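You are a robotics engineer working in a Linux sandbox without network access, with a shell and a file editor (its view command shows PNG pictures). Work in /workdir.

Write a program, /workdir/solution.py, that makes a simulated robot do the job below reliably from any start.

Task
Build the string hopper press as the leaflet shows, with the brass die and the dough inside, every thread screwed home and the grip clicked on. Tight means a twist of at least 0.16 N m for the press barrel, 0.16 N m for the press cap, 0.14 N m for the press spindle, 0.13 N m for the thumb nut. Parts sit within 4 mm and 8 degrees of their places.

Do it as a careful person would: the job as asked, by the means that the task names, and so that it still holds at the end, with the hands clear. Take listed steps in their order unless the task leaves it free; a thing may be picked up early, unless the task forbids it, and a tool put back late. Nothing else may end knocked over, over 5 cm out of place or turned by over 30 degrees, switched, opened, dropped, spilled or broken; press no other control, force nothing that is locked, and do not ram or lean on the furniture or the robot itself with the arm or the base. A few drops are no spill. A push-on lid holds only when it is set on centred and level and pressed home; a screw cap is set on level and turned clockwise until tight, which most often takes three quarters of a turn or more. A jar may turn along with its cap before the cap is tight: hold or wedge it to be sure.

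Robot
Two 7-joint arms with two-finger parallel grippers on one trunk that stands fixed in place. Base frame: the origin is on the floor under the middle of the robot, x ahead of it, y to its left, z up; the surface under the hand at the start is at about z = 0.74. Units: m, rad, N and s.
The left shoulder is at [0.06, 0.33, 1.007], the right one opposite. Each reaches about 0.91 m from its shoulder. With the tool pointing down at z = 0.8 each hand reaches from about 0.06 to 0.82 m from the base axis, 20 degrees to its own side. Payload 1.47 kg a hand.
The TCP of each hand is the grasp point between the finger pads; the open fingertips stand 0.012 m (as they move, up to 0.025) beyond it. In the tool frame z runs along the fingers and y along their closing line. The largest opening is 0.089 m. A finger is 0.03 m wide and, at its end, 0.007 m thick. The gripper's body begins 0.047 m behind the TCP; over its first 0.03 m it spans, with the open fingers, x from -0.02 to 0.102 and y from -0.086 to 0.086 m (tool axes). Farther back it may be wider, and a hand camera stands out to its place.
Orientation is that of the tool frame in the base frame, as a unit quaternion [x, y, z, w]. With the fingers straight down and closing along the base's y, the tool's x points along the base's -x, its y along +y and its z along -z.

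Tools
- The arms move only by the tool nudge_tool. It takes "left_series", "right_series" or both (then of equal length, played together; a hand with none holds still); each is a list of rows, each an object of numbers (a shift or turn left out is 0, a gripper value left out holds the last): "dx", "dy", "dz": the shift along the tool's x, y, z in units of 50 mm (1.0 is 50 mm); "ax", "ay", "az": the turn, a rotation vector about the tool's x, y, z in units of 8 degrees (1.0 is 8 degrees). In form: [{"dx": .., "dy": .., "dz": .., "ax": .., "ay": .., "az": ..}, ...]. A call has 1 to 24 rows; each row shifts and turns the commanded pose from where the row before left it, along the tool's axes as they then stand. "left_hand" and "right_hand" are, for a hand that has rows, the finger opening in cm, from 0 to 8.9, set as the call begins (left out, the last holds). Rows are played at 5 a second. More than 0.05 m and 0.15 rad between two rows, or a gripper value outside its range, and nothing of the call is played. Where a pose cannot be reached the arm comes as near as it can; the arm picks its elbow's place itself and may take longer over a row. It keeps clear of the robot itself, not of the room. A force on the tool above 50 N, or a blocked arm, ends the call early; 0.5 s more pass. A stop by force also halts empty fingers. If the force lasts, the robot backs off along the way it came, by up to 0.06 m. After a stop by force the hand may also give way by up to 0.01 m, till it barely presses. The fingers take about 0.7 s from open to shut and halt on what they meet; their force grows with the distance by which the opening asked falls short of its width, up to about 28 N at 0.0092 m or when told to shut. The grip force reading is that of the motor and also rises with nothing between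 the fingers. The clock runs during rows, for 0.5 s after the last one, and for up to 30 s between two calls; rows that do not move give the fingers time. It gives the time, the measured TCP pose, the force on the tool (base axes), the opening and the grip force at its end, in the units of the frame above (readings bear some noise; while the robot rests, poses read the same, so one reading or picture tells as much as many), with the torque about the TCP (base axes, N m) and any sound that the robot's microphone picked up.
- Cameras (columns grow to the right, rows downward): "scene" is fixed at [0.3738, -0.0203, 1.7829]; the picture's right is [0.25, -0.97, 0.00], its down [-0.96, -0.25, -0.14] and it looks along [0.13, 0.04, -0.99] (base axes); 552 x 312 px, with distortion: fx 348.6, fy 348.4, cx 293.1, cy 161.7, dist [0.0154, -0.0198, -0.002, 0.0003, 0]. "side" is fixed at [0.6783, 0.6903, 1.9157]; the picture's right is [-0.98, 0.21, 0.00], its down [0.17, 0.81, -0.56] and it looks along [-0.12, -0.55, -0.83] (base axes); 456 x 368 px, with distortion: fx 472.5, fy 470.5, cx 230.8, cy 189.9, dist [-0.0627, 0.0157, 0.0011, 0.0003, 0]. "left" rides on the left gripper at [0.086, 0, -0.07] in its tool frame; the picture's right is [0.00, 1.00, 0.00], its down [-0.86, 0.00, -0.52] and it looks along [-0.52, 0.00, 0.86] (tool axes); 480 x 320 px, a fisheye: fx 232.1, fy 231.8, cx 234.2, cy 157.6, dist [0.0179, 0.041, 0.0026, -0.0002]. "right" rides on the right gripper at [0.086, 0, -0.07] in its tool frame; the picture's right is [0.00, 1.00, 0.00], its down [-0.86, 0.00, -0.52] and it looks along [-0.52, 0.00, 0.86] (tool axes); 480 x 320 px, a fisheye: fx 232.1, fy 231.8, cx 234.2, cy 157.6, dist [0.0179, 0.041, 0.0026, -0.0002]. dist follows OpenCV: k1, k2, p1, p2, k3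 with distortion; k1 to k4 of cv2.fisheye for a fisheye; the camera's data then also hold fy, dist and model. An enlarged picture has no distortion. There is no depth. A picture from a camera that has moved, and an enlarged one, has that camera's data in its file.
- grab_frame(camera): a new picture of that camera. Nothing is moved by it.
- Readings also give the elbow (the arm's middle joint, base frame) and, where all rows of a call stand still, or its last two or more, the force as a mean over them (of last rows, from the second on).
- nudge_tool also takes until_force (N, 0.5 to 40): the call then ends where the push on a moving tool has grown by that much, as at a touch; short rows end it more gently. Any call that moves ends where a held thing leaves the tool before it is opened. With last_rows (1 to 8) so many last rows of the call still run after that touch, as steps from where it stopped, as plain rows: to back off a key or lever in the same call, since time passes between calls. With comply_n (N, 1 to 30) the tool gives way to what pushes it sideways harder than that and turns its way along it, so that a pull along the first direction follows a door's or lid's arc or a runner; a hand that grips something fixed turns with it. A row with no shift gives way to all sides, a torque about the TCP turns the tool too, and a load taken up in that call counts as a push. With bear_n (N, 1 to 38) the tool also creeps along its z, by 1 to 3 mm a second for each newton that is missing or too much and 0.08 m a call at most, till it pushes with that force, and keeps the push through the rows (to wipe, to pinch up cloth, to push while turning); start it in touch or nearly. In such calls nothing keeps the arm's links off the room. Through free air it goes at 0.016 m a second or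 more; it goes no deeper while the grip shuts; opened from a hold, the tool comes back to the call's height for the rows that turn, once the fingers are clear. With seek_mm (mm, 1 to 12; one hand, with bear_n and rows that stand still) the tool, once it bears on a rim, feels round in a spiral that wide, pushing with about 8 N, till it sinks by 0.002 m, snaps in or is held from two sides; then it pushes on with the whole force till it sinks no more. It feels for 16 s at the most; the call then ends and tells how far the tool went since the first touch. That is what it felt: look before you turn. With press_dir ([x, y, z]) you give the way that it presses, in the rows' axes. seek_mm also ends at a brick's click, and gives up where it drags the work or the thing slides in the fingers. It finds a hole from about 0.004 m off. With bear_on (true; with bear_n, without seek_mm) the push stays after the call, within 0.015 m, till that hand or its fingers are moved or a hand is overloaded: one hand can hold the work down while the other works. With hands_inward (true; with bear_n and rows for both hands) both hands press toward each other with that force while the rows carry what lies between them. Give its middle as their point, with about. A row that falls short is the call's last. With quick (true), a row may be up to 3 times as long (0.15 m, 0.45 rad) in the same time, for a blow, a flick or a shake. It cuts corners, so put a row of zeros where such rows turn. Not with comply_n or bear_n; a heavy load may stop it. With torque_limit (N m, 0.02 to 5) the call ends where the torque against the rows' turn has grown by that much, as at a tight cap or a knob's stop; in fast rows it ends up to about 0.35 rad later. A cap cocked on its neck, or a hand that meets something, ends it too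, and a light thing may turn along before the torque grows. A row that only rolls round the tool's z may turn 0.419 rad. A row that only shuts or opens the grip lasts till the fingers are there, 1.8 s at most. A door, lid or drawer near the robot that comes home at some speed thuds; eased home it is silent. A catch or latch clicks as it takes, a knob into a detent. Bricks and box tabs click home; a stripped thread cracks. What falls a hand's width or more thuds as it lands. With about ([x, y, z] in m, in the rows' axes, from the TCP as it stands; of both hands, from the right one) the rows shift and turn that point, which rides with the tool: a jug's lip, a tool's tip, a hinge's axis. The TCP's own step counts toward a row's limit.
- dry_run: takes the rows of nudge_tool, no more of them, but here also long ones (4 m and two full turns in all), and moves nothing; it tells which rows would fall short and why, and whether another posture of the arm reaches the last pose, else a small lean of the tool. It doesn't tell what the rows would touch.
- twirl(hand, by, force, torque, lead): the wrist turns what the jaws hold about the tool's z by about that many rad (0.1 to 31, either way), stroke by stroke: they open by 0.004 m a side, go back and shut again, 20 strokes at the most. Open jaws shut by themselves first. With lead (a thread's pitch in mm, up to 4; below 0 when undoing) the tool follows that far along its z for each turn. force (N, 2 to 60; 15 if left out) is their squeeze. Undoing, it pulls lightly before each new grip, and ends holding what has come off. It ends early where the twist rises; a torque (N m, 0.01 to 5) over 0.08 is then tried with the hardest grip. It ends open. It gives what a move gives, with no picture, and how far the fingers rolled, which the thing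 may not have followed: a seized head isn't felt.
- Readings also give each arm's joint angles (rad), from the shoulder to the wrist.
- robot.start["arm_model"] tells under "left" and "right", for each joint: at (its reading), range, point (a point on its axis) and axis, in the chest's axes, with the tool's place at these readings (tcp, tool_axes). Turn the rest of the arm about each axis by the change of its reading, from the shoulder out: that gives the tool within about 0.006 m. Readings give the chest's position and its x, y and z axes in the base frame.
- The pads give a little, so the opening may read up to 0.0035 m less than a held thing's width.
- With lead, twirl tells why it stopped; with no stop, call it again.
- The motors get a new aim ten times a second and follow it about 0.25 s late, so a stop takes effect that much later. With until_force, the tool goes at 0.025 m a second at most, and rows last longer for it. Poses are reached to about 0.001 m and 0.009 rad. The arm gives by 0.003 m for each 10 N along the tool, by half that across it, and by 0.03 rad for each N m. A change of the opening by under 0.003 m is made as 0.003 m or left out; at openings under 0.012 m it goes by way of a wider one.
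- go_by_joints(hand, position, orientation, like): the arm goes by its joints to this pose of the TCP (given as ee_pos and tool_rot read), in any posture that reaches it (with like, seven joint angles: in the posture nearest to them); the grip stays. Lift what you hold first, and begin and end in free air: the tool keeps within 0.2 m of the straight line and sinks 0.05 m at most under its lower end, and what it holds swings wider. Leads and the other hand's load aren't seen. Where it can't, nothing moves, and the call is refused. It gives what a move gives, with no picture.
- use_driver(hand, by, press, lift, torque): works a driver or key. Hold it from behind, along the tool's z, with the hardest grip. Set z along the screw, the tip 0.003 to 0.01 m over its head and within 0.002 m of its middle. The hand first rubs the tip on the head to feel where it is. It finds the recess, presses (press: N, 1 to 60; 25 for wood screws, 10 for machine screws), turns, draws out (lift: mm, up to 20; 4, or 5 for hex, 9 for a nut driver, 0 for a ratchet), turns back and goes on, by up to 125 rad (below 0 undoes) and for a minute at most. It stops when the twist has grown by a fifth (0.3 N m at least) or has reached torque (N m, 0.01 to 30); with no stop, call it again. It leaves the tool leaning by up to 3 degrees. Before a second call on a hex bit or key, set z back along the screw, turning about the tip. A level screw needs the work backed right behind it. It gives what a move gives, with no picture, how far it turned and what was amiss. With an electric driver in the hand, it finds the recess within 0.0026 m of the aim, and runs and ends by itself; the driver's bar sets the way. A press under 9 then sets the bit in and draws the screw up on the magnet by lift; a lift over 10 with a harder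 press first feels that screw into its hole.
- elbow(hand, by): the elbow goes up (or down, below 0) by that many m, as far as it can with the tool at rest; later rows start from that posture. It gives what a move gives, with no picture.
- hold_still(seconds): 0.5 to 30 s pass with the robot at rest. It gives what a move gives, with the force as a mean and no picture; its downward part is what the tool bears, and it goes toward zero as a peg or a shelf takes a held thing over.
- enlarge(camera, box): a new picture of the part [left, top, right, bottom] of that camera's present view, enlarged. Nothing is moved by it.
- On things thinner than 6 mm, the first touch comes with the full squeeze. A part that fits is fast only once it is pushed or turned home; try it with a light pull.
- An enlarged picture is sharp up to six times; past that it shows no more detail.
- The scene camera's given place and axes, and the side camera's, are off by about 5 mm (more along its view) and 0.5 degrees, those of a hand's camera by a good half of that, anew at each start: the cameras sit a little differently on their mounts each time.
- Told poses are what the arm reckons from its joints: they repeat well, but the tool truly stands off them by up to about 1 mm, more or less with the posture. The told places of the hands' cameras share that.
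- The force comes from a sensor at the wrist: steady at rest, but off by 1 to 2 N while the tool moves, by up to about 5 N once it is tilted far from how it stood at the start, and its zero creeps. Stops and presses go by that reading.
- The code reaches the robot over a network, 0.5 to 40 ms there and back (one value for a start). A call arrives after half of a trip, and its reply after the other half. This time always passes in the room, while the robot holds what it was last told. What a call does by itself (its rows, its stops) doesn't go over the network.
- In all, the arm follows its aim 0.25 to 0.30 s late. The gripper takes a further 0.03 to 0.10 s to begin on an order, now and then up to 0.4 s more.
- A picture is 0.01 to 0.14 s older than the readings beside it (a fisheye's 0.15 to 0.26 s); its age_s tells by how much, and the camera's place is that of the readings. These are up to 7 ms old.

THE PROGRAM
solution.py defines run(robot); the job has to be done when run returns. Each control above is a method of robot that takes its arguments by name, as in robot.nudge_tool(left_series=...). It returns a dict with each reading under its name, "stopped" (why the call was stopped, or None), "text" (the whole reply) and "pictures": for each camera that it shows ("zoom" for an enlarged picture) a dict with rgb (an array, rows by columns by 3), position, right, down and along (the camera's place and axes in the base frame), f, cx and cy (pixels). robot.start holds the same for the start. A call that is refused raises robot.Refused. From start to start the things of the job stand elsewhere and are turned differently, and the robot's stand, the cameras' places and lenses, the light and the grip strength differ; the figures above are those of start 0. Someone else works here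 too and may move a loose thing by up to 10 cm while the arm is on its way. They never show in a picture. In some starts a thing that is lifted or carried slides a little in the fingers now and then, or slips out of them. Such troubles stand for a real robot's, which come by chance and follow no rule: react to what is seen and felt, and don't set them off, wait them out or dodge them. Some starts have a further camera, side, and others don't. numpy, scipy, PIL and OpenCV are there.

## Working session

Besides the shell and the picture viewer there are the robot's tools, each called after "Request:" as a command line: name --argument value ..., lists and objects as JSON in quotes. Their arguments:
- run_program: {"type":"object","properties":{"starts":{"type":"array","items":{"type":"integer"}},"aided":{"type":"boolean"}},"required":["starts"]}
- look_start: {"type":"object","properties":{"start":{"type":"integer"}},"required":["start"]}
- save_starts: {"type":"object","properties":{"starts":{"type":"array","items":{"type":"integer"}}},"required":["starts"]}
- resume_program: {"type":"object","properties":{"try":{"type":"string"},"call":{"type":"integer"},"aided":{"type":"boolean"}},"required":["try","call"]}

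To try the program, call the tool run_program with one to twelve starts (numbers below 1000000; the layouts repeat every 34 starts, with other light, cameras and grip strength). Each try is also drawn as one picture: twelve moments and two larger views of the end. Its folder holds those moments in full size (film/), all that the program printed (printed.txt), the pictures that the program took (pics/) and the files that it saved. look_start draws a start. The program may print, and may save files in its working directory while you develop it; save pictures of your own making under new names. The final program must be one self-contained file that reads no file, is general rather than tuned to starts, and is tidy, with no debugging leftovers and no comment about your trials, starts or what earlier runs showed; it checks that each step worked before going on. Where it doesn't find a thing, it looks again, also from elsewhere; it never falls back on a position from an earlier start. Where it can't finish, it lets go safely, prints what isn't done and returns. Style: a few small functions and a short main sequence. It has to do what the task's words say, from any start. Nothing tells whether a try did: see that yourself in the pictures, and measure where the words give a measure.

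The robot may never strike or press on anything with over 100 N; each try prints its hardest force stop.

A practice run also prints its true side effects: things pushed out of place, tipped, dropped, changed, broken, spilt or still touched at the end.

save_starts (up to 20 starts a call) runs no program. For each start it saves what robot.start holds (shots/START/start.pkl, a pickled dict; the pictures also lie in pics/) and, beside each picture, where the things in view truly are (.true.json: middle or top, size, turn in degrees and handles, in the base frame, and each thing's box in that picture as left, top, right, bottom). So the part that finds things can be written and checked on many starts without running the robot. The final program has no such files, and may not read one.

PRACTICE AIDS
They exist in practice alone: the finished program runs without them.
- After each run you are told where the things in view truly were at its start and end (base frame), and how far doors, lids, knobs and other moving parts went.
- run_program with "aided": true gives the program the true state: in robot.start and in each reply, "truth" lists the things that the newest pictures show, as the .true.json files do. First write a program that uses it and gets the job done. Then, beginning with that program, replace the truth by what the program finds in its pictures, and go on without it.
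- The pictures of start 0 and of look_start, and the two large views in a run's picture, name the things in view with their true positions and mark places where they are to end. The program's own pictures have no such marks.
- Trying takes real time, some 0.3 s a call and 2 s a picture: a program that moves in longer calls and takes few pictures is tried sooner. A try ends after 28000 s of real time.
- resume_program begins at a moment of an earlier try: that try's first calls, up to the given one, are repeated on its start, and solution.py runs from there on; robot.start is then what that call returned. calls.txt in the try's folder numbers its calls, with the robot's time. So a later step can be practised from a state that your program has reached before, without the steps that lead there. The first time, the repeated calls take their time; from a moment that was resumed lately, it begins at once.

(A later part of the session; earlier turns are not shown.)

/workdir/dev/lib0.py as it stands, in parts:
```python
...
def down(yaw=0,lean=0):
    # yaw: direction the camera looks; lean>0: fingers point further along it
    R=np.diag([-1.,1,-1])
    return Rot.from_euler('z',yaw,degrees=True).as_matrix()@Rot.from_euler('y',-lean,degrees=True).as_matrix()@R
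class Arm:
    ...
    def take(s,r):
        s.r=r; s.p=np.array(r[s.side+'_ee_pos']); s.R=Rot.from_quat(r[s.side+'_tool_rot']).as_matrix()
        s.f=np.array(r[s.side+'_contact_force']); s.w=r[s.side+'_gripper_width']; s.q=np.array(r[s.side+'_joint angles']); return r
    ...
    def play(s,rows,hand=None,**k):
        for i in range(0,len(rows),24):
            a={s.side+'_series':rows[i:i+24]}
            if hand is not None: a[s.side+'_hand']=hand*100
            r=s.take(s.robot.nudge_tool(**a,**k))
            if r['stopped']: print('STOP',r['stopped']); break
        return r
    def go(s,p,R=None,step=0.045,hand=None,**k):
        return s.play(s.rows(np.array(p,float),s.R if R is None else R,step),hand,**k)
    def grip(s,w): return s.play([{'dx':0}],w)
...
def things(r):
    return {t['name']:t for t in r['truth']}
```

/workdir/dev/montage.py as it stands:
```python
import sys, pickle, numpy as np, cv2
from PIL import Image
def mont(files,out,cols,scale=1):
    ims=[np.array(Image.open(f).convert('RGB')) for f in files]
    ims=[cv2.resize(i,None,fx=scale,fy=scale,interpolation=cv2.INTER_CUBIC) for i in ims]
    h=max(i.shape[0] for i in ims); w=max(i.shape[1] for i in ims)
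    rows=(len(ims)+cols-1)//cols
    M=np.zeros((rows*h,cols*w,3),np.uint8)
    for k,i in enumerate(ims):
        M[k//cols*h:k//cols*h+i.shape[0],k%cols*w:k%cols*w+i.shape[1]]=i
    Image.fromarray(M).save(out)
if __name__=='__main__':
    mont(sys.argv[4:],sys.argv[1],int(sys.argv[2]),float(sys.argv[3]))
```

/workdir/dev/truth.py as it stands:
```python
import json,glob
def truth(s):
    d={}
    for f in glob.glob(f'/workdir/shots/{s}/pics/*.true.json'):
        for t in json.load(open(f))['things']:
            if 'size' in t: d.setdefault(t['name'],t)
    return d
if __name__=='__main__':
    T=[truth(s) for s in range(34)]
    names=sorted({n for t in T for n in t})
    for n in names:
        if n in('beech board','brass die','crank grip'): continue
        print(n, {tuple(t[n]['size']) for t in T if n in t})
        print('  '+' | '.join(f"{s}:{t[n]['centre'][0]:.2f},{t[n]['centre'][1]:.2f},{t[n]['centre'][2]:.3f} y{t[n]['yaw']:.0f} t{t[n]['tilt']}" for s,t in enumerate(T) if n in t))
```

View /workdir/dev/m.png

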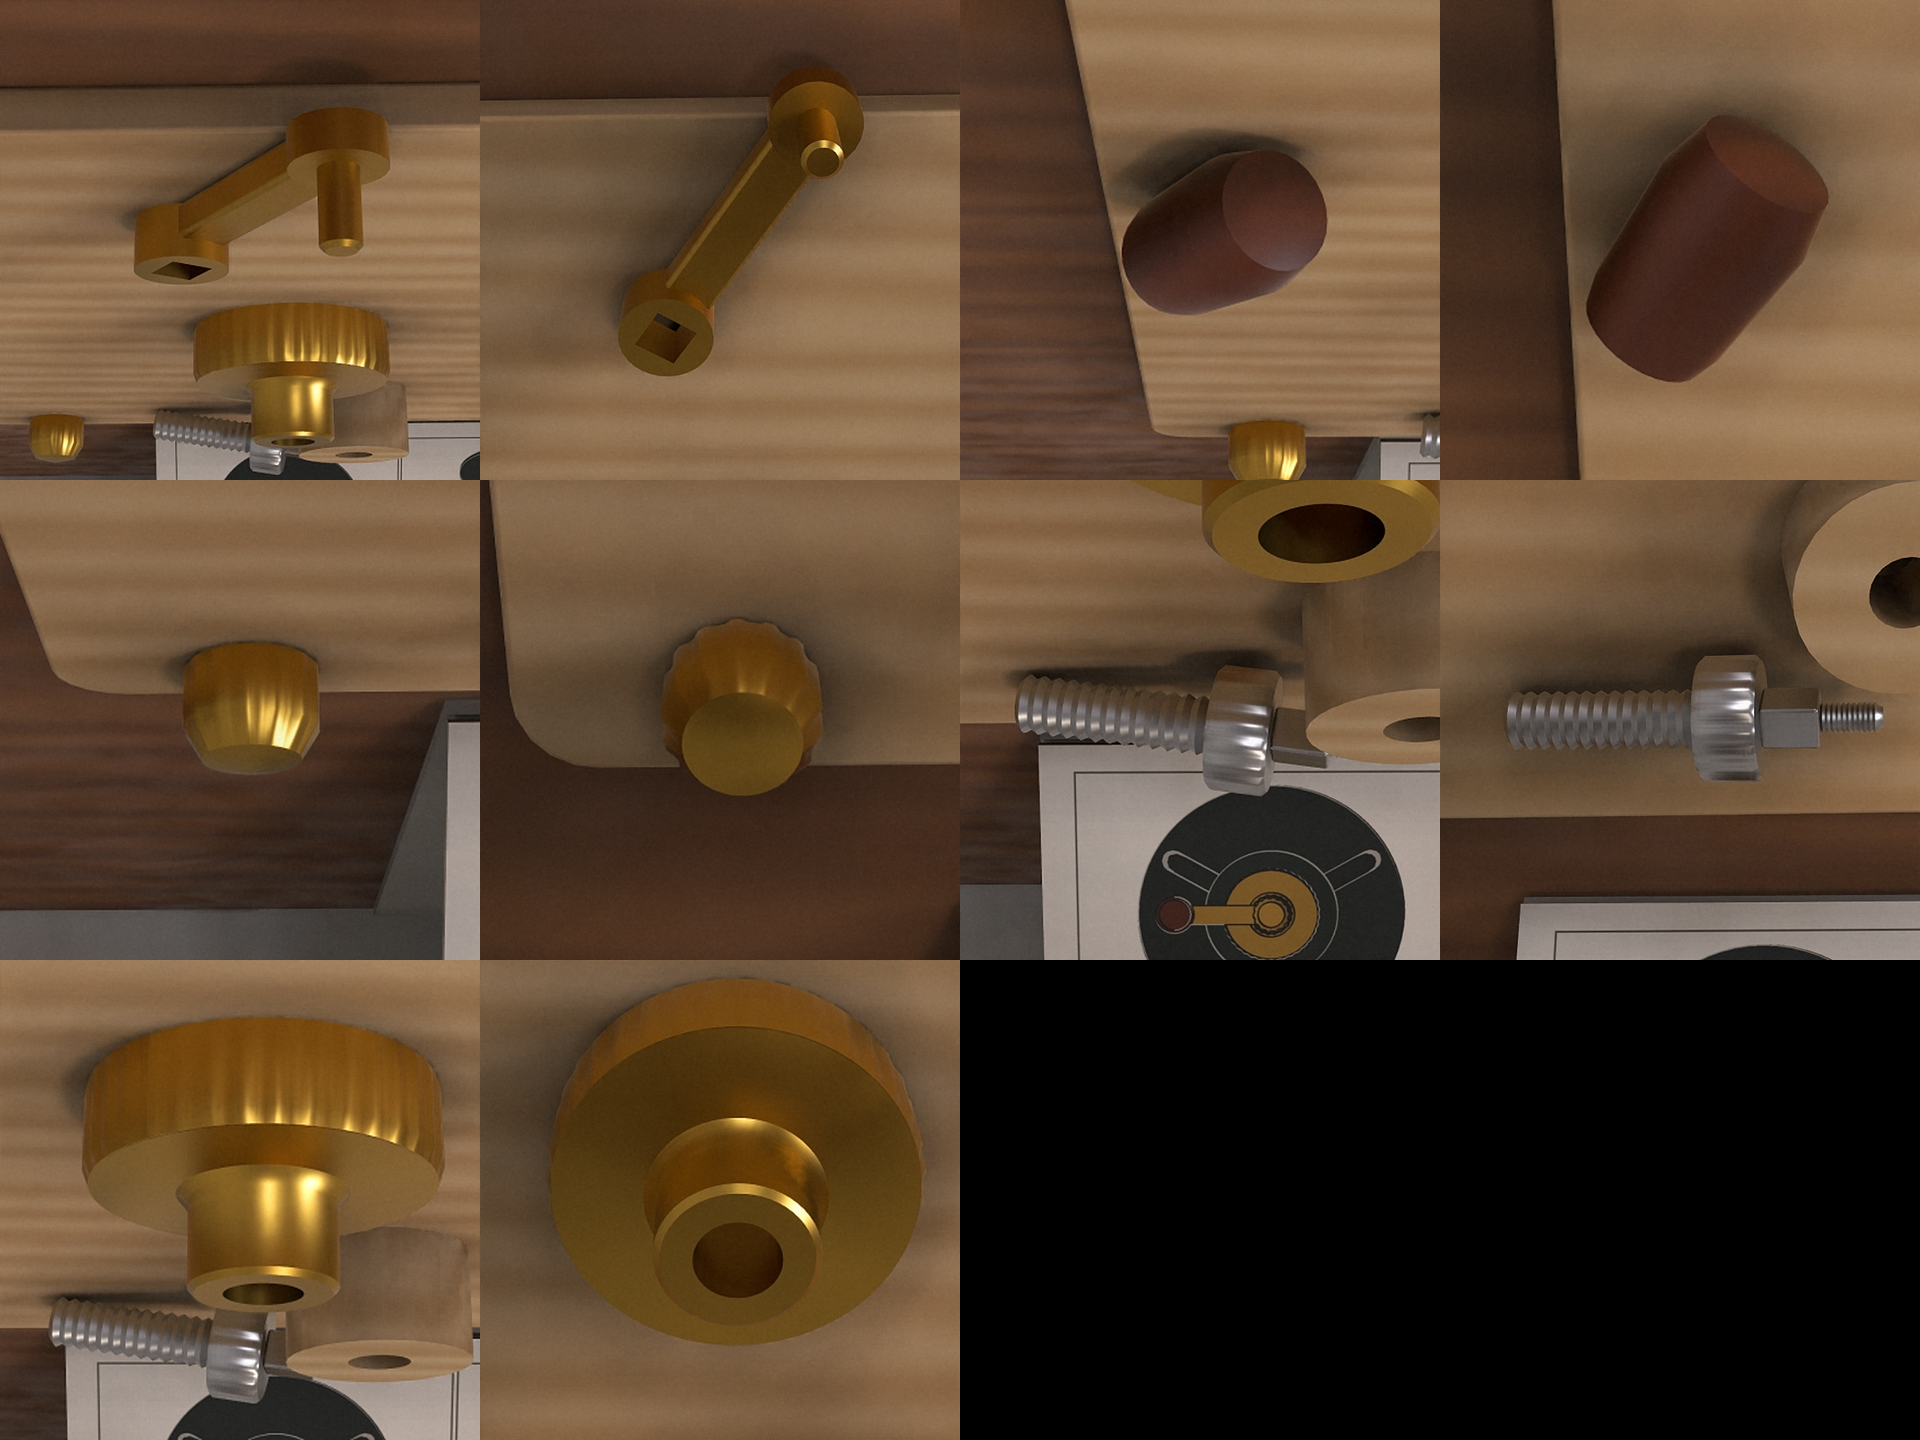

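View /workdir/dev/m2.png

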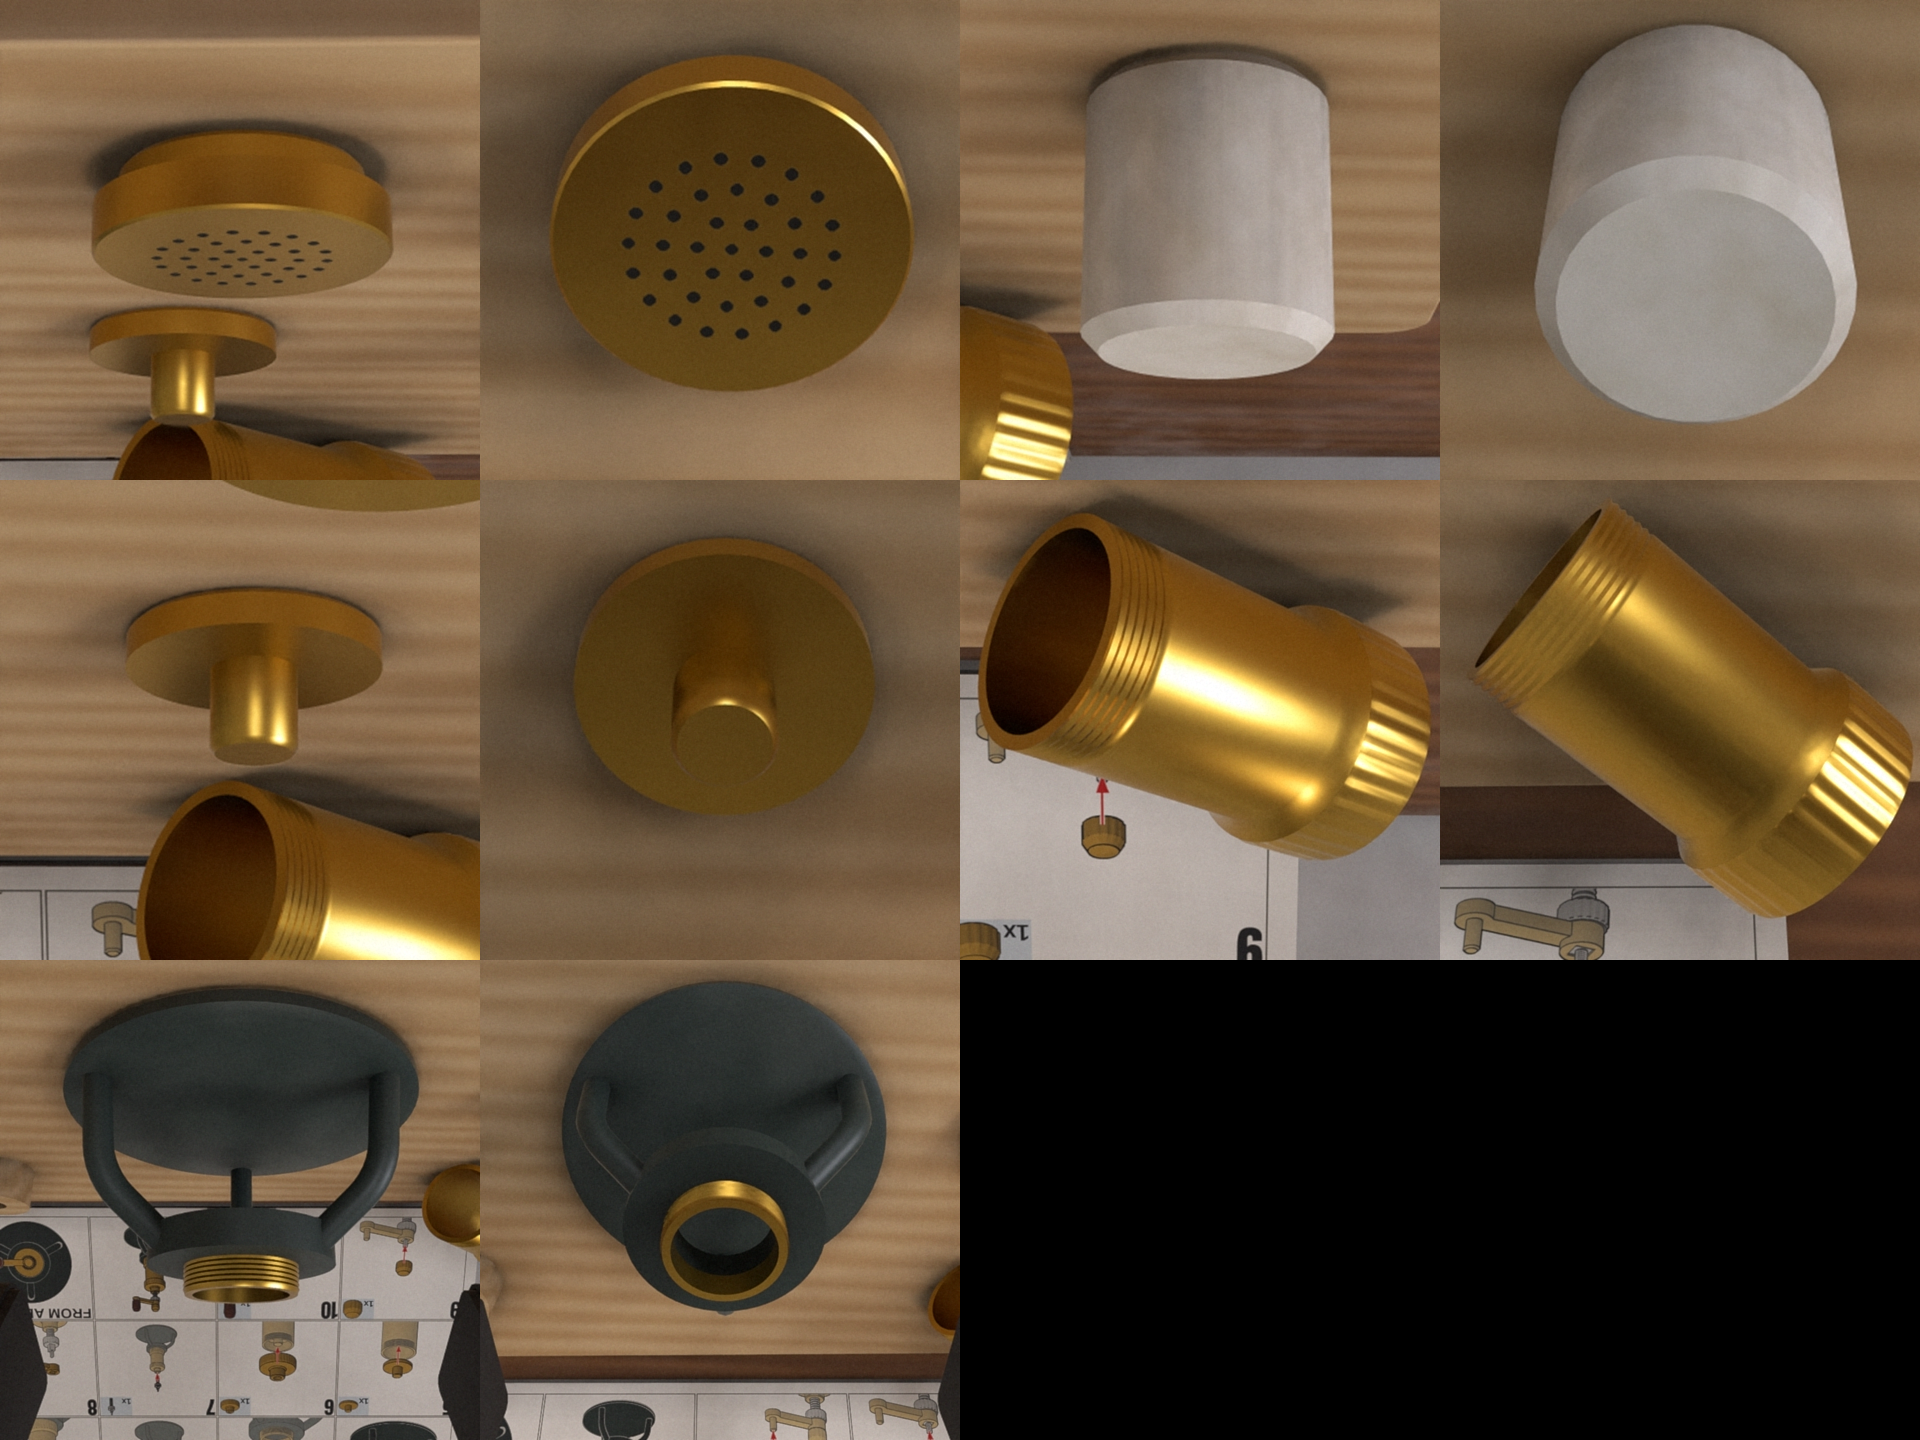

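```bash
cd /workdir; cat > dev/e3.py <<'E'
def look(A,X,D,Rm,h):
    p=np.array(X)-Rm@(np.array([0.086,0,-0.07])+D*np.array([-0.517,0,0.856]))
    A.go(p,Rm); A.robot.enlarge(camera=A.side,box=[234-h,158-h,234+h,158+h])
def run(robot):
    np.set_printoptions(precision=4,suppress=True)
    L=Arm(robot,'left'); R=Arm(robot,'right'); T=things(robot.start)
    L.go([0.35,0.4,1.05],down(0))
    P=np.array([0.4,-0.1,0.95]); Rm=down(90)
    for i in range(4):
        R.go(P,Rm); print('err',(R.p-P)*1000,np.degrees(Rot.from_matrix(R.R@Rm.T).as_rotvec()))
    for i in range(2):
        R.play([{'dx':0}]); print('still',(R.p-P)*1000)
    for i in range(4):
        R.play([{'dx':0.006}]); print('0.3mm',(R.p-P)*1000)
    for i in range(4):
        R.play([{'dx':-0.006}]); print('-0.3mm',(R.p-P)*1000)
    for w in (0.089,0.045,0.012):
        R.grip(w); print(w,R.w,R.r['right_grip_force'],R.p,Rot.from_matrix(R.R).as_quat())
        look(L,P+[0,0,0.03],0.3,down(-90,59),80)
    R.go(P,down(0));print(R.p,Rot.from_matrix(R.R).as_quat())
    look(L,P+[0,0,0.0],0.25,down(-90,59),40)
    look(L,P+[0,0,0.12],0.4,down(-90,59),100)
    L.go([0.35,0.4,1.05],down(0))
    X=np.array(T['press stand']['centre'])
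    R.go([X[0],X[1],0.92],down(0),hand=0.089)
    R.go([X[0],X[1],0.833],down(0),until_force=8); print(R.p,R.f)
    R.grip(0.0); print(R.w,R.r['right_grip_force'],R.f)
    R.go(R.p+[0,0,0.03],step=0.01); r=robot.hold_still(seconds=1); print(r['text'])
    R.go([0.36,0,R.p[2]],step=0.025)
    R.go([0.36,0,0.815],until_force=8); print(R.p,R.f,R.r['text'])
    R.grip(0.089); R.go([0.36,0,0.95])
    robot.grab_frame(camera='scene')
E
cat dev/lib0.py dev/e3.py > solution.py
```

```text
(no output)
```

Request:
run_program --starts '[0]' --aided true

```text
start 0: the program ran to its end; ended at 52 s after 40 calls; force stops 0; side effects: none; picture: runs/006_start0/film.png
truly, at the start (base frame, m): press stand middle [0.606, 0.022, 0.796], turned -90.0 degrees; brass die middle [0.503, 0.175, 0.757], turned -94.0 degrees; rice dough roll middle [0.602, 0.266, 0.772], turned -152.0 degrees; press piston middle [0.6, 0.162, 0.76], turned 90.0 degrees; press crank middle [0.481, -0.166, 0.762], turned 147.0 degrees; press barrel middle [0.713, 0.184, 0.777], turned -131.0 degrees; press cap middle [0.602, -0.153, 0.767], turned 40.0 degrees; press spindle middle [0.724, -0.165, 0.762], turned -84.0 degrees; thumb nut middle [0.744, -0.244, 0.759], turned 27.0 degrees; crank grip middle [0.545, -0.259, 0.761], turned -31.0 degrees; steel star die middle [0.514, 0.256, 0.757], turned 90.0 degrees; beech board middle [0.606, 0.022, 0.757], turned -90.0 degrees
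truly, at the end (base frame, m): press stand middle [0.36, 0.0, 0.786], turned -90.0 degrees; brass die middle [0.503, 0.175, 0.757], turned -94.0 degrees; rice dough roll middle [0.602, 0.266, 0.772], turned -152.0 degrees; press piston middle [0.6, 0.162, 0.76], turned 90.0 degrees; press crank middle [0.481, -0.166, 0.762], turned 147.0 degrees; press barrel middle [0.719, 0.179, 0.777], turned -56.0 degrees; press cap middle [0.602, -0.153, 0.767], turned 40.0 degrees; press spindle middle [0.727, -0.165, 0.762], turned -28.0 degrees; thumb nut middle [0.744, -0.244, 0.759], turned 27.0 degrees; crank grip middle [0.546, -0.257, 0.761], turned 46.0 degrees; beech board middle [0.606, 0.022, 0.757], turned -90.0 degrees; steel star die middle [0.514, 0.256, 0.757], turned 90.0 degrees
2.3  0.9  0.9]
0.3mm [-2.4 -0.1  0.9]
0.3mm [-2.4 -0.1  0.9]
-0.3mm [-2.4 -0.1  0.9]
-0.3mm [-2.4 -0.1  0.9]
-0.3mm [-2.5  0.9  0.6]
-0.3mm [-2.5  0.8  0.5]
0.089 0.0888 0.1 [ 0.3975 -0.0992  0.9506] [-0.7041  0.7101 -0.002   0.    ]
0.045 0.0448 0.1 [ 0.3974 -0.0992  0.9508] [-0.7041  0.7101 -0.001  -0.002 ]
0.012 0.012 0.0 [ 0.3974 -0.0993  0.9508] [-0.7041  0.7101 -0.001  -0.002 ]
[ 0.4001 -0.1001  0.9498] [ 0.001  1.     0.    -0.002]
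[0.606  0.0226 0.8327] [0.  0.  0.1]
0.0799 27.6 [0.6 1.1 0.2]
t: 42.6
left_ee_pos: [0.3514, 0.4002, 1.0502]
left_tool_rot: [0.003, 1.0, -0.003, 0.002]
left_contact_force: [0.5, 0.3, -0.1]
left_mean force: [0.32, 0.01, -0.14]
left_moment: [-0.04, 0.08, 0.0]
left_gripper_width: 0.0888
left_grip_force: 0.2
left_joint angles: [1.361, -1.333, -0.764, 2.253, -0.822, 1.972, -2.41]
left_elbow: [0.0379, 0.6072, 1.1129]
right_ee_pos: [0.6061, 0.0221, 0.863]
right_tool_rot: [0.0, 1.0, -0.003, 0.0]
right_contact_force: [0.0, -0.1, -19.7]
right_mean force: [-0.03, -0.09, -19.71]
right_moment: [0.02, 0.02, 0.0]
right_gripper_width: 0.0799
right_grip_force: 27.7
right_joint angles: [3.018, -1.431, -1.464, 1.222, -1.478, 1.723, -2.028]
right_elbow: [0.3539, -0.314, 1.0532]
chest position: [0.0004, 0.0001, 1.007]
chest axes: [[1.0, 0.0, -0.0004], [0.0, 1.0, 0.0], [0.0004, 0.0, 1.0]]
STOP stopped in row 2 (right hand): the force on the tool changed by as much as was asked; the commanded pose now lies on the row's line, as far along as the tool got
[0.3598 0.0004 0.8232] [  0.8   1.6 -16.2] t: 48.6
left_ee_pos: [0.3512, 0.4002, 1.0503]
left_tool_rot: [0.003, 1.0, -0.003, 0.002]
left_contact_force: [0.1, 0.1, 0.0]
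left_moment: [-0.02, 0.01, 0.0]
left_gripper_width: 0.0888
left_grip_force: 0.1
left_joint angles: [1.361, -1.333, -0.764, 2.253, -0.822, 1.972, -2.41]
left_elbow: [0.0379, 0.6072, 1.1129]
right_ee_pos: [0.3598, 0.0004, 0.8232]
right_tool_rot: [0.0, 1.0, -0.001, 0.001]
right_contact_force: [0.8, 1.6, -16.2]
right_moment: [-0.04, 0.01, 0.04]
right_gripper_width: 0.0799
right_grip_force: 27.6
right_joint angles: [2.651, -1.529, -1.419, 2.196, -1.45, 1.67, -1.428]
right_elbow: [0.3418, -0.4219, 1.027]
right joints allow a turn about the tool's z of: [4.538, -1.571]
chest position: [0.0002, 0.0001, 1.007]
chest axes: [[1.0, 0.0, -0.0002], [0.0, 1.0, 0.0], [0.0002, 0.0, 1.0]]
stopped in row 2 (right hand): the force on the tool changed by as much as was asked; the commanded pose now lies on the row's line, as far along as the tool got
```

```bash
cd /workdir; d=$(ls -d runs/* | tail -1); grep -v -e ^left -e ^chest $d/printed.txt; python3 dev/montage.py dev/m.png 3 1 $(ls $d/pics/*zoom.png | head -10) $(ls $d/pics/*scene.png | tail -1)
```

```text
err [-0.8 -1.   2.3] [ 0.081   0.081  -1.2966]
err [-2.2 -0.1  0.8] [-0.2431 -0.081  -0.6483]
err [-2.4  0.8 -0.3] [-0.2431 -0.081  -0.6483]
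err [-2.3  1.   1. ] [-0.1621 -0.1621 -0.4862]
still [-2.3  0.9  0.9]
still [-2.3  0.9  0.9]
0.3mm [-2.3  0.7  1. ]
0.3mm [-2.3  0.9  0.9]
0.3mm [-2.4 -0.1  0.9]
0.3mm [-2.4 -0.1  0.9]
-0.3mm [-2.4 -0.1  0.9]
-0.3mm [-2.4 -0.1  0.9]
-0.3mm [-2.5  0.9  0.6]
-0.3mm [-2.5  0.8  0.5]
0.089 0.0888 0.1 [ 0.3975 -0.0992  0.9506] [-0.7041  0.7101 -0.002   0.    ]
0.045 0.0448 0.1 [ 0.3974 -0.0992  0.9508] [-0.7041  0.7101 -0.001  -0.002 ]
0.012 0.012 0.0 [ 0.3974 -0.0993  0.9508] [-0.7041  0.7101 -0.001  -0.002 ]
[ 0.4001 -0.1001  0.9498] [ 0.001  1.     0.    -0.002]
[0.606  0.0226 0.8327] [0.  0.  0.1]
0.0799 27.6 [0.6 1.1 0.2]
t: 42.6
right_ee_pos: [0.6061, 0.0221, 0.863]
right_tool_rot: [0.0, 1.0, -0.003, 0.0]
right_contact_force: [0.0, -0.1, -19.7]
right_mean force: [-0.03, -0.09, -19.71]
right_moment: [0.02, 0.02, 0.0]
right_gripper_width: 0.0799
right_grip_force: 27.7
right_joint angles: [3.018, -1.431, -1.464, 1.222, -1.478, 1.723, -2.028]
right_elbow: [0.3539, -0.314, 1.0532]
STOP stopped in row 2 (right hand): the force on the tool changed by as much as was asked; the commanded pose now lies on the row's line, as far along as the tool got
[0.3598 0.0004 0.8232] [  0.8   1.6 -16.2] t: 48.6
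right_ee_pos: [0.3598, 0.0004, 0.8232]
right_tool_rot: [0.0, 1.0, -0.001, 0.001]
right_contact_force: [0.8, 1.6, -16.2]
right_moment: [-0.04, 0.01, 0.04]
right_gripper_width: 0.0799
right_grip_force: 27.6
right_joint angles: [2.651, -1.529, -1.419, 2.196, -1.45, 1.67, -1.428]
right_elbow: [0.3418, -0.4219, 1.027]
right joints allow a turn about the tool's z of: [4.538, -1.571]
stopped in row 2 (right hand): the force on the tool changed by as much as was asked; the commanded pose now lies on the row's line, as far along as the tool got
```

View /workdir/dev/m.png

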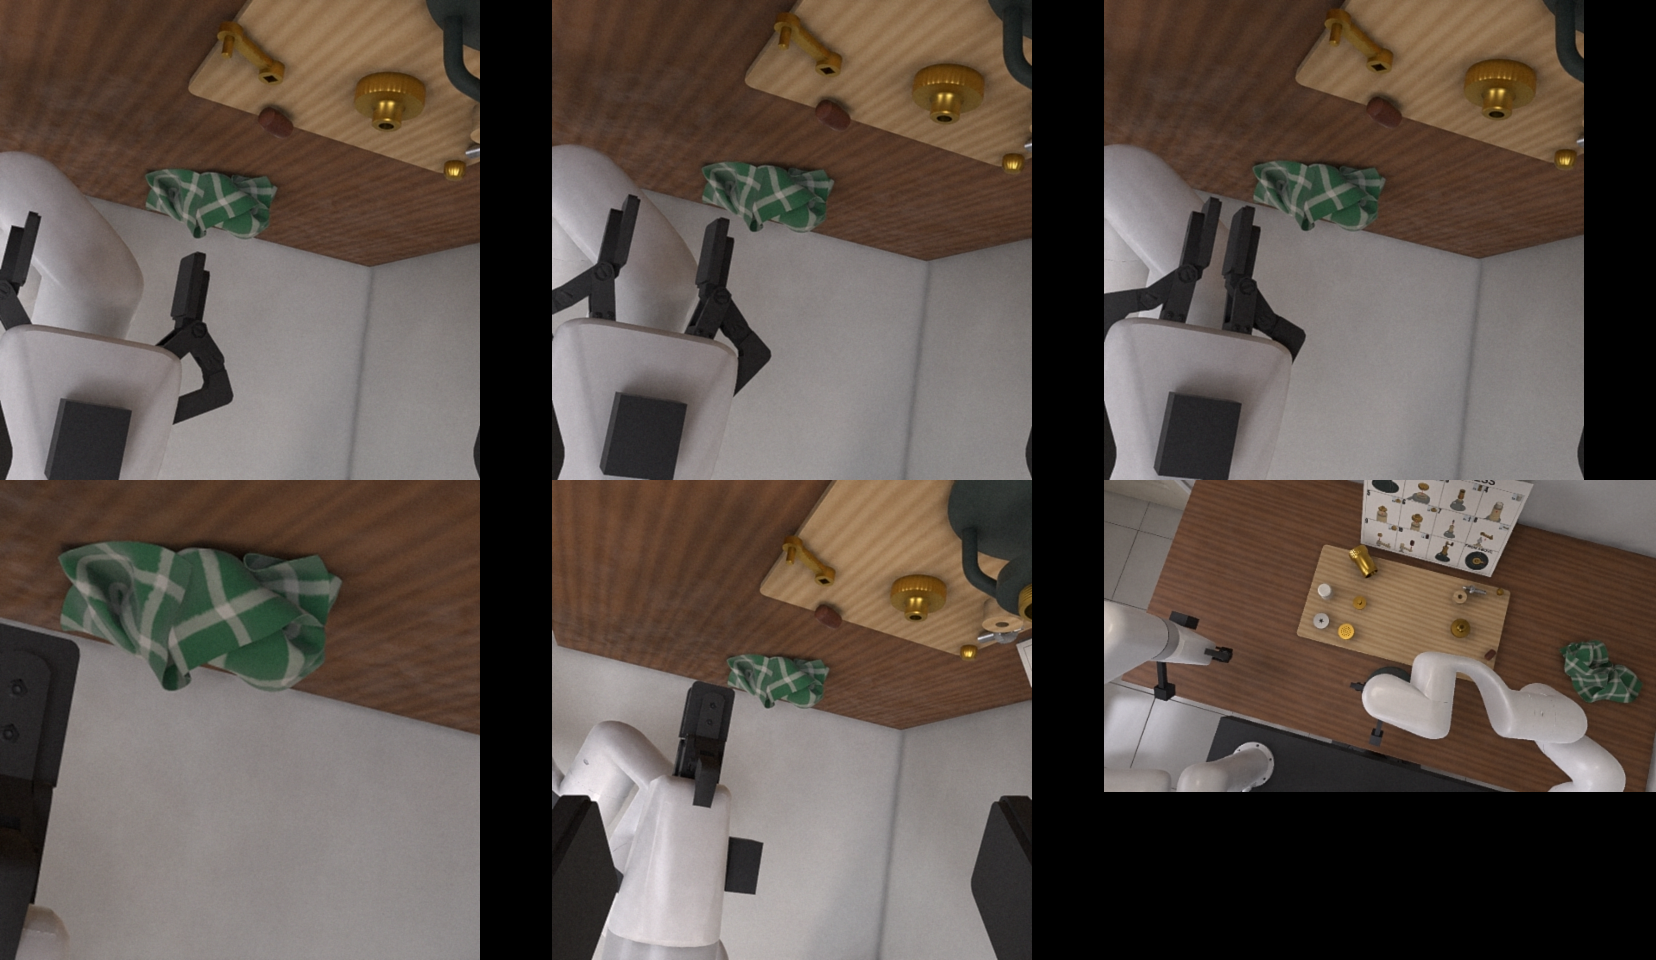

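```bash
cd /workdir
cat > dev/kin.py <<'E'
def rotm(v):
    return Rot.from_rotvec(v).as_matrix()
class Kin:
    def __init__(s,start,side):
        m=start['arm_model'][side]; o=np.array(start['chest position'])
        s.at=np.array(m['at']); s.lim=np.array(m['range']); s.pt=np.array(m['point'])+o; s.ax=np.array(m['axis']); s.ax/=np.linalg.norm(s.ax,axis=1)[:,None]
        s.tcp=np.array(m['tcp'])+o; s.R0=Rot.from_matrix(np.array(m['tool_axes']).T).as_matrix()
    def fk(s,q):
        q=np.atleast_2d(q); n=len(q); R=np.tile(np.eye(3),(n,1,1)); t=np.zeros((n,3)); P=[];A=[]
        for j in range(7):
            P.append(R@s.pt[j]+t); A.append(R@s.ax[j])
            R=R@rotm((q[:,j]-s.at[j])[:,None]*s.ax[j]); t=P[-1]-R@s.pt[j]
        return R@s.tcp+t,R@s.R0,np.stack(P,1),np.stack(A,1)
    def ik(s,p,R,seed,it=40):
        p=np.atleast_2d(p); R=R.reshape(-1,3,3); q=np.tile(seed,(len(p),1)).astype(float)
        q[:,6]+=np.einsum('ij,ij->i',Rot.from_matrix(R@s.fk(q)[1].transpose(0,2,1)).as_rotvec(),s.fk(q)[3][:,6])
        for i in range(it):
            pp,RR,P,A=s.fk(q)
            e=np.hstack([p-pp,0.25*Rot.from_matrix(R@RR.transpose(0,2,1)).as_rotvec()])
            J=np.concatenate([np.cross(A,pp[:,None]-P),0.25*A],2).transpose(0,2,1)
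            pull=(seed-q)*[0,0,0.3,0,0,0,0]*(i<it-8)
            dq=pull+(J.transpose(0,2,1)@np.linalg.solve(J@J.transpose(0,2,1)+4e-4*np.eye(6),(e-(J@pull[...,None])[...,0])[...,None]))[...,0]
            q+=dq/np.maximum(1,np.abs(dq).max(1,keepdims=True)/0.4)
        q=(q+np.pi)%(2*np.pi)-np.pi
        return q,np.linalg.norm(e,axis=1)
E
cat > dev/t.py <<'E'
exec(open('dev/lib0.py').read()); exec(open('dev/kin.py').read())
import pickle
np.set_printoptions(precision=3,suppress=True,linewidth=200)
st=pickle.load(open('shots/0/start.pkl','rb'))
for side,sg in (('left',1),('right',-1)):
    K=Kin(st,side)
    seed=np.array([0.4,0,0,1.6,0,1.2,0])
    for P,R in (([0.56,0,1.0],down(0)),([0.56,0,1.0],down(90)),([0.56,0,1.0],down(-90)),([0.56,0,1.0],down(180)),([0.62,0,1.03],down(-30*sg)),([0.4,0,1.05],down(-60*sg,90)),([0.4,0,1.05],down(-60*sg,45)),([0.84,0,0.77],down(-20*sg,30))):
        t=time.time(); q,e=K.ik(np.array(P),R,seed); print(side,P,q,e,K.fk(q)[2][0,3],round(time.time()-t,3))
K=Kin(st,'right'); print(K.fk([1.023, 0.318, -0.735, 1.932, 0.26, 0.984, -2.969])[:2], K.fk([3.018, -1.431, -1.464, 1.222, -1.478, 1.723, -2.028])[0])
for s in range(0,34,3):
    st=pickle.load(open(f'shots/{s}/start.pkl','rb')); print(s,st['left_ee_pos'],st['left_tool_rot'],st['left_joint angles'],st['right_ee_pos'],st['right_joint angles'],st['arm_model']['left']['point'][0])
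E
python3 dev/t.py; grep -h -o '{"name": "string hopper[^}]*}' -r runs shots | head -3
```

```text
left [0.56, 0, 1.0] [[ 0.583  0.439  0.     1.364 -0.     1.339 -2.558]] [0.] [0.204 0.235 1.25 ] 0.008
left [0.56, 0, 1.0] [[ 0.583  0.439  0.     1.364 -0.     1.339 -0.987]] [0.] [0.204 0.235 1.25 ] 0.008
left [0.56, 0, 1.0] [[ 0.583  0.438  0.     1.364 -0.     1.339  2.154]] [0.] [0.204 0.235 1.25 ] 0.008
left [0.56, 0, 1.0] [[ 0.583  0.438  0.     1.364 -0.     1.339  0.584]] [0.] [0.204 0.235 1.25 ] 0.008
left [0.62, 0, 1.03] [[ 0.533  0.723  0.     0.825 -0.     1.593 -3.132]] [0.] [0.261 0.212 1.192] 0.008
left [0.4, 0, 1.05] [[ 0.616 -0.424 -0.007  2.744  2.539  0.844  0.425]] [0.] [0.001 0.372 1.296] 0.009
left [0.4, 0, 1.05] [[ 0.756 -0.446  0.001  2.546  0.647  0.344  2.314]] [0.] [0.002 0.384 1.294] 0.008
left [0.84, 0, 0.77] [[ 0.408  1.537 -0.016  0.317 -0.022  0.747 -3.067]] [0.011] [0.331 0.214 0.964] 0.008
right [0.56, 0, 1.0] [[ 0.583  0.438  0.     1.364 -0.     1.339 -2.558]] [0.] [ 0.203 -0.235  1.25 ] 0.008
right [0.56, 0, 1.0] [[ 0.583  0.438  0.     1.365 -0.     1.339  2.154]] [0.] [ 0.203 -0.235  1.25 ] 0.008
right [0.56, 0, 1.0] [[ 0.583  0.438  0.     1.364 -0.     1.339 -0.988]] [0.] [ 0.203 -0.235  1.25 ] 0.008
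right [0.56, 0, 1.0] [[ 0.583  0.438  0.     1.364 -0.     1.339  0.583]] [0.] [ 0.203 -0.235  1.25 ] 0.008
right [0.62, 0, 1.03] [[ 0.532  0.722  0.     0.827 -0.     1.592 -3.133]] [0.] [ 0.261 -0.212  1.192] 0.008
right [0.4, 0, 1.05] [[ 0.616 -0.424 -0.007  2.744  2.539  0.844  0.426]] [0.] [ 0.001 -0.372  1.296] 0.008
right [0.4, 0, 1.05] [[ 0.755 -0.446  0.001  2.546  0.648  0.344  2.313]] [0.] [ 0.002 -0.384  1.294] 0.008
right [0.84, 0, 0.77] [[ 0.408  1.535 -0.017  0.321 -0.021  0.745 -3.067]] [0.011] [ 0.331 -0.214  0.965] 0.008
(array([[ 0.551, -0.15 ,  0.9  ]]), array([[[-1.   ,  0.005,  0.   ],
        [ 0.005,  1.   ,  0.005],
        [-0.   ,  0.005, -1.   ]]])) [[0.606 0.022 0.864]]
0 [0.44, 0.1451, 1.0191] [-0.002, 1.0, 0.0, 0.0] [0.698, -0.19, -0.227, 2.089, -0.045, 1.239, -2.648] [0.361, -0.152, 1.1043] [1.136, -0.485, -0.445, 2.054, -0.204, 1.532, -2.398] [0.06, 0.33, 0.0]
3 [0.4283, 0.1755, 1.0126] [-0.001, 1.0, 0.0, 0.0] [0.681, -0.271, -0.255, 2.18, -0.072, 1.225, -2.681] [0.4088, -0.2169, 1.0284] [1.377, -0.625, -0.829, 2.215, -0.454, 1.398, -2.405] [0.06, 0.33, 0.0]
6 [0.374, 0.116, 1.0938] [0.0, 1.0, 0.0, 0.0] [1.058, -0.358, -0.37, 2.007, -0.127, 1.47, -2.421] [0.4166, -0.2014, 1.0809] [1.403, -0.541, -0.798, 2.035, -0.379, 1.51, -2.433] [0.06, 0.33, 0.0]
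9 [0.3698, 0.1288, 1.0964] [0.0, 1.0, 0.0, 0.0] [1.063, -0.398, -0.384, 2.028, -0.145, 1.485, -2.423] [0.4249, -0.184, 1.0339] [1.422, -0.483, -0.853, 2.131, -0.368, 1.358, -2.431] [0.06, 0.33, 0.0]
12 [0.442, 0.1366, 1.0073] [-0.001, 1.0, 0.0, 0.0] [0.702, -0.164, -0.218, 2.098, -0.038, 1.204, -2.641] [0.3526, -0.6034, 1.011] [-0.691, -0.257, -0.056, 2.182, -0.016, 1.216, 2.402] [0.06, 0.33, 0.0]
15 [0.4243, 0.1857, 1.0403] [0.0, 1.0, 0.0, 0.0] [0.682, -0.309, -0.264, 2.133, -0.082, 1.307, -2.69] [0.5499, -0.3008, 1.0244] [1.871, -0.599, -1.473, 1.792, -0.602, 1.44, -2.634] [0.06, 0.33, 0.0]
18 [0.4298, 0.1715, 1.0693] [0.001, 1.0, 0.0, 0.001] [0.686, -0.271, -0.243, 2.019, -0.066, 1.384, -2.677] [0.3688, -0.1298, 1.0899] [1.042, -0.401, -0.368, 2.053, -0.143, 1.47, -2.428] [0.06, 0.33, 0.0]
21 [0.3779, 0.1033, 1.0687] [0.001, 1.0, 0.0, 0.0] [0.897, -0.309, -0.234, 2.054, -0.072, 1.389, -2.457] [0.4183, -0.1979, 1.0199] [1.401, -0.541, -0.855, 2.197, -0.412, 1.34, -2.419] [0.06, 0.33, 0.0]
24 [0.3819, 0.089, 1.0939] [0.0, 1.0, 0.0, 0.002] [0.86, -0.262, -0.185, 1.944, -0.051, 1.452, -2.454] [0.3585, -0.1572, 1.0992] [1.124, -0.506, -0.442, 2.084, -0.209, 1.524, -2.4] [0.06, 0.33, 0.0]
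27 [0.4454, 0.1268, 1.0602] [0.0, 1.0, 0.001, 0.0] [0.929, -0.162, -0.407, 1.934, -0.066, 1.358, -2.601] [0.3946, -0.2414, 1.1157] [1.347, -0.667, -0.719, 2.009, -0.422, 1.656, -2.436] [0.06, 0.33, 0.0]
30 [0.4228, 0.1882, 1.0551] [-0.001, 1.0, 0.0, 0.0] [0.677, -0.316, -0.26, 2.096, -0.082, 1.351, -2.693] [0.4103, -0.2144, 1.0984] [1.386, -0.578, -0.768, 2.009, -0.389, 1.573, -2.436] [0.06, 0.33, 0.0]
33 [0.3728, 0.1201, 1.0868] [0.0, 1.0, 0.0, 0.0] [1.059, -0.374, -0.379, 2.039, -0.136, 1.452, -2.419] [0.3645, -0.2843, 1.0887] [1.258, -0.853, -0.675, 2.176, -0.494, 1.681, -2.428] [0.06, 0.33, 0.0]
```

```bash
cd /workdir; cat >> dev/kin.py <<'E'
SEED=np.array([0.4,0,0,1.6,0,1.2,0])
def tip(w): return 0.012+np.sqrt(.055**2-(w/2-.0089)**2)-.04204
def jgo(A,p,R):
    K=Kin(A.robot.start,A.side); q,e=K.ik(np.array(p,float),R,SEED); t=A.r['t']
    A.take(A.robot.go_by_joints(hand=A.side,position=list(map(float,p)),orientation=Rot.from_matrix(R).as_quat().tolist(),like=q[0].tolist()))
    print('jgo',A.side,'dt',round(A.r['t']-t,1),'err',(A.p-p)*1000,'dq',A.q-q[0])
def show(A,tag):
    r=A.r; extra=[l for l in r['text'].split('\n') if not l.startswith(('left_','right_','chest','t:','left joints','right joints'))]
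    print(tag,'t',r['t'],'p',A.p*1000,'f',A.f,'m',r[A.side+'_moment'],'w',A.w,r[A.side+'_grip_force'],extra)
def tr(A,n):
    r=A.robot.grab_frame(camera='scene'); t=things(r).get(n); print('   truth',n,t and (t['centre'],t['yaw'],t['tilt'],t['foot_top_z'],{k:v for k,v in t.items() if k not in('name','centre','yaw','tilt','foot_top_z','size','box')})); return t
E
cat > dev/e4.py <<'E'
def run(robot):
    np.set_printoptions(precision=2,suppress=True,linewidth=200)
    L=Arm(robot,'left'); R=Arm(robot,'right'); T=things(robot.start)
    jgo(R,[0.3,-0.4,1.05],down(-90))
    S=np.array(T['press stand']['centre']); Rm=down(90)
    jgo(L,[S[0],S[1],0.95],Rm)
    rng=np.random.default_rng(0)
    for k in range(3):
        P=np.array([S[0],S[1],0.92])+rng.uniform(-.01,.01,3)
        for i in range(4):
            L.go(P,Rm); print('err',(L.p-P)*1000,np.degrees(Rot.from_matrix(L.R@Rm.T).as_rotvec()))
    P=L.p.copy()
    for d in [0.004]*6+[-0.004]*6:
        L.play([{'dx':d}]); print('0.2mm',(L.p-P)*1000)
    L.go([S[0],S[1],0.92],Rm,hand=0.07)
    L.go([S[0],S[1],0.832+tip(0.048)],until_force=8); L.grip(0.0); show(L,'neck')
    for i in range(2):
        L.go(L.p+[-0.03,0,0],step=0.008); show(L,'drag')
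    L.grip(0.07); L.go(L.p+[0,0,0.08]); S=np.array(tr(L,'press stand')['centre'])
    D=np.array(T['brass die']['centre'])
    L.go([D[0],D[1],0.92],Rm); L.go([D[0],D[1],0.755+tip(0.048)]); L.grip(0); show(L,'die')
    L.go([D[0],D[1],0.9]); show(L,'lift'); L.go([S[0],S[1],0.89]); L.go([S[0],S[1],0.88]);L.go([S[0],S[1],0.85],until_force=4); show(L,'set')
    L.grip(0.06); L.go(L.p+[0,0,0.08]); tr(L,'brass die')
    D=np.array(T['press barrel']['centre'])
    L.go([D[0],D[1],0.92],Rm,hand=0.07); L.go([D[0],D[1],0.83]); L.grip(0); show(L,'barrel')
    L.go([D[0],D[1],0.96]); show(L,'lift'); L.go([S[0],S[1],0.96]); L.go([S[0],S[1],0.937]);L.go([S[0],S[1],0.90],until_force=5); show(L,'set')
    for i in range(3):
        L.take(robot.twirl(hand='left',by=12,force=20,torque=0.22,lead=2)); show(L,'twirl'); tr(L,'press barrel')
    L.grip(0.07); L.go(L.p+[0,0,0.08]); tr(L,'press stand')
E
cat dev/lib0.py dev/kin.py dev/e4.py > solution.py
```

```text
(no output)
```

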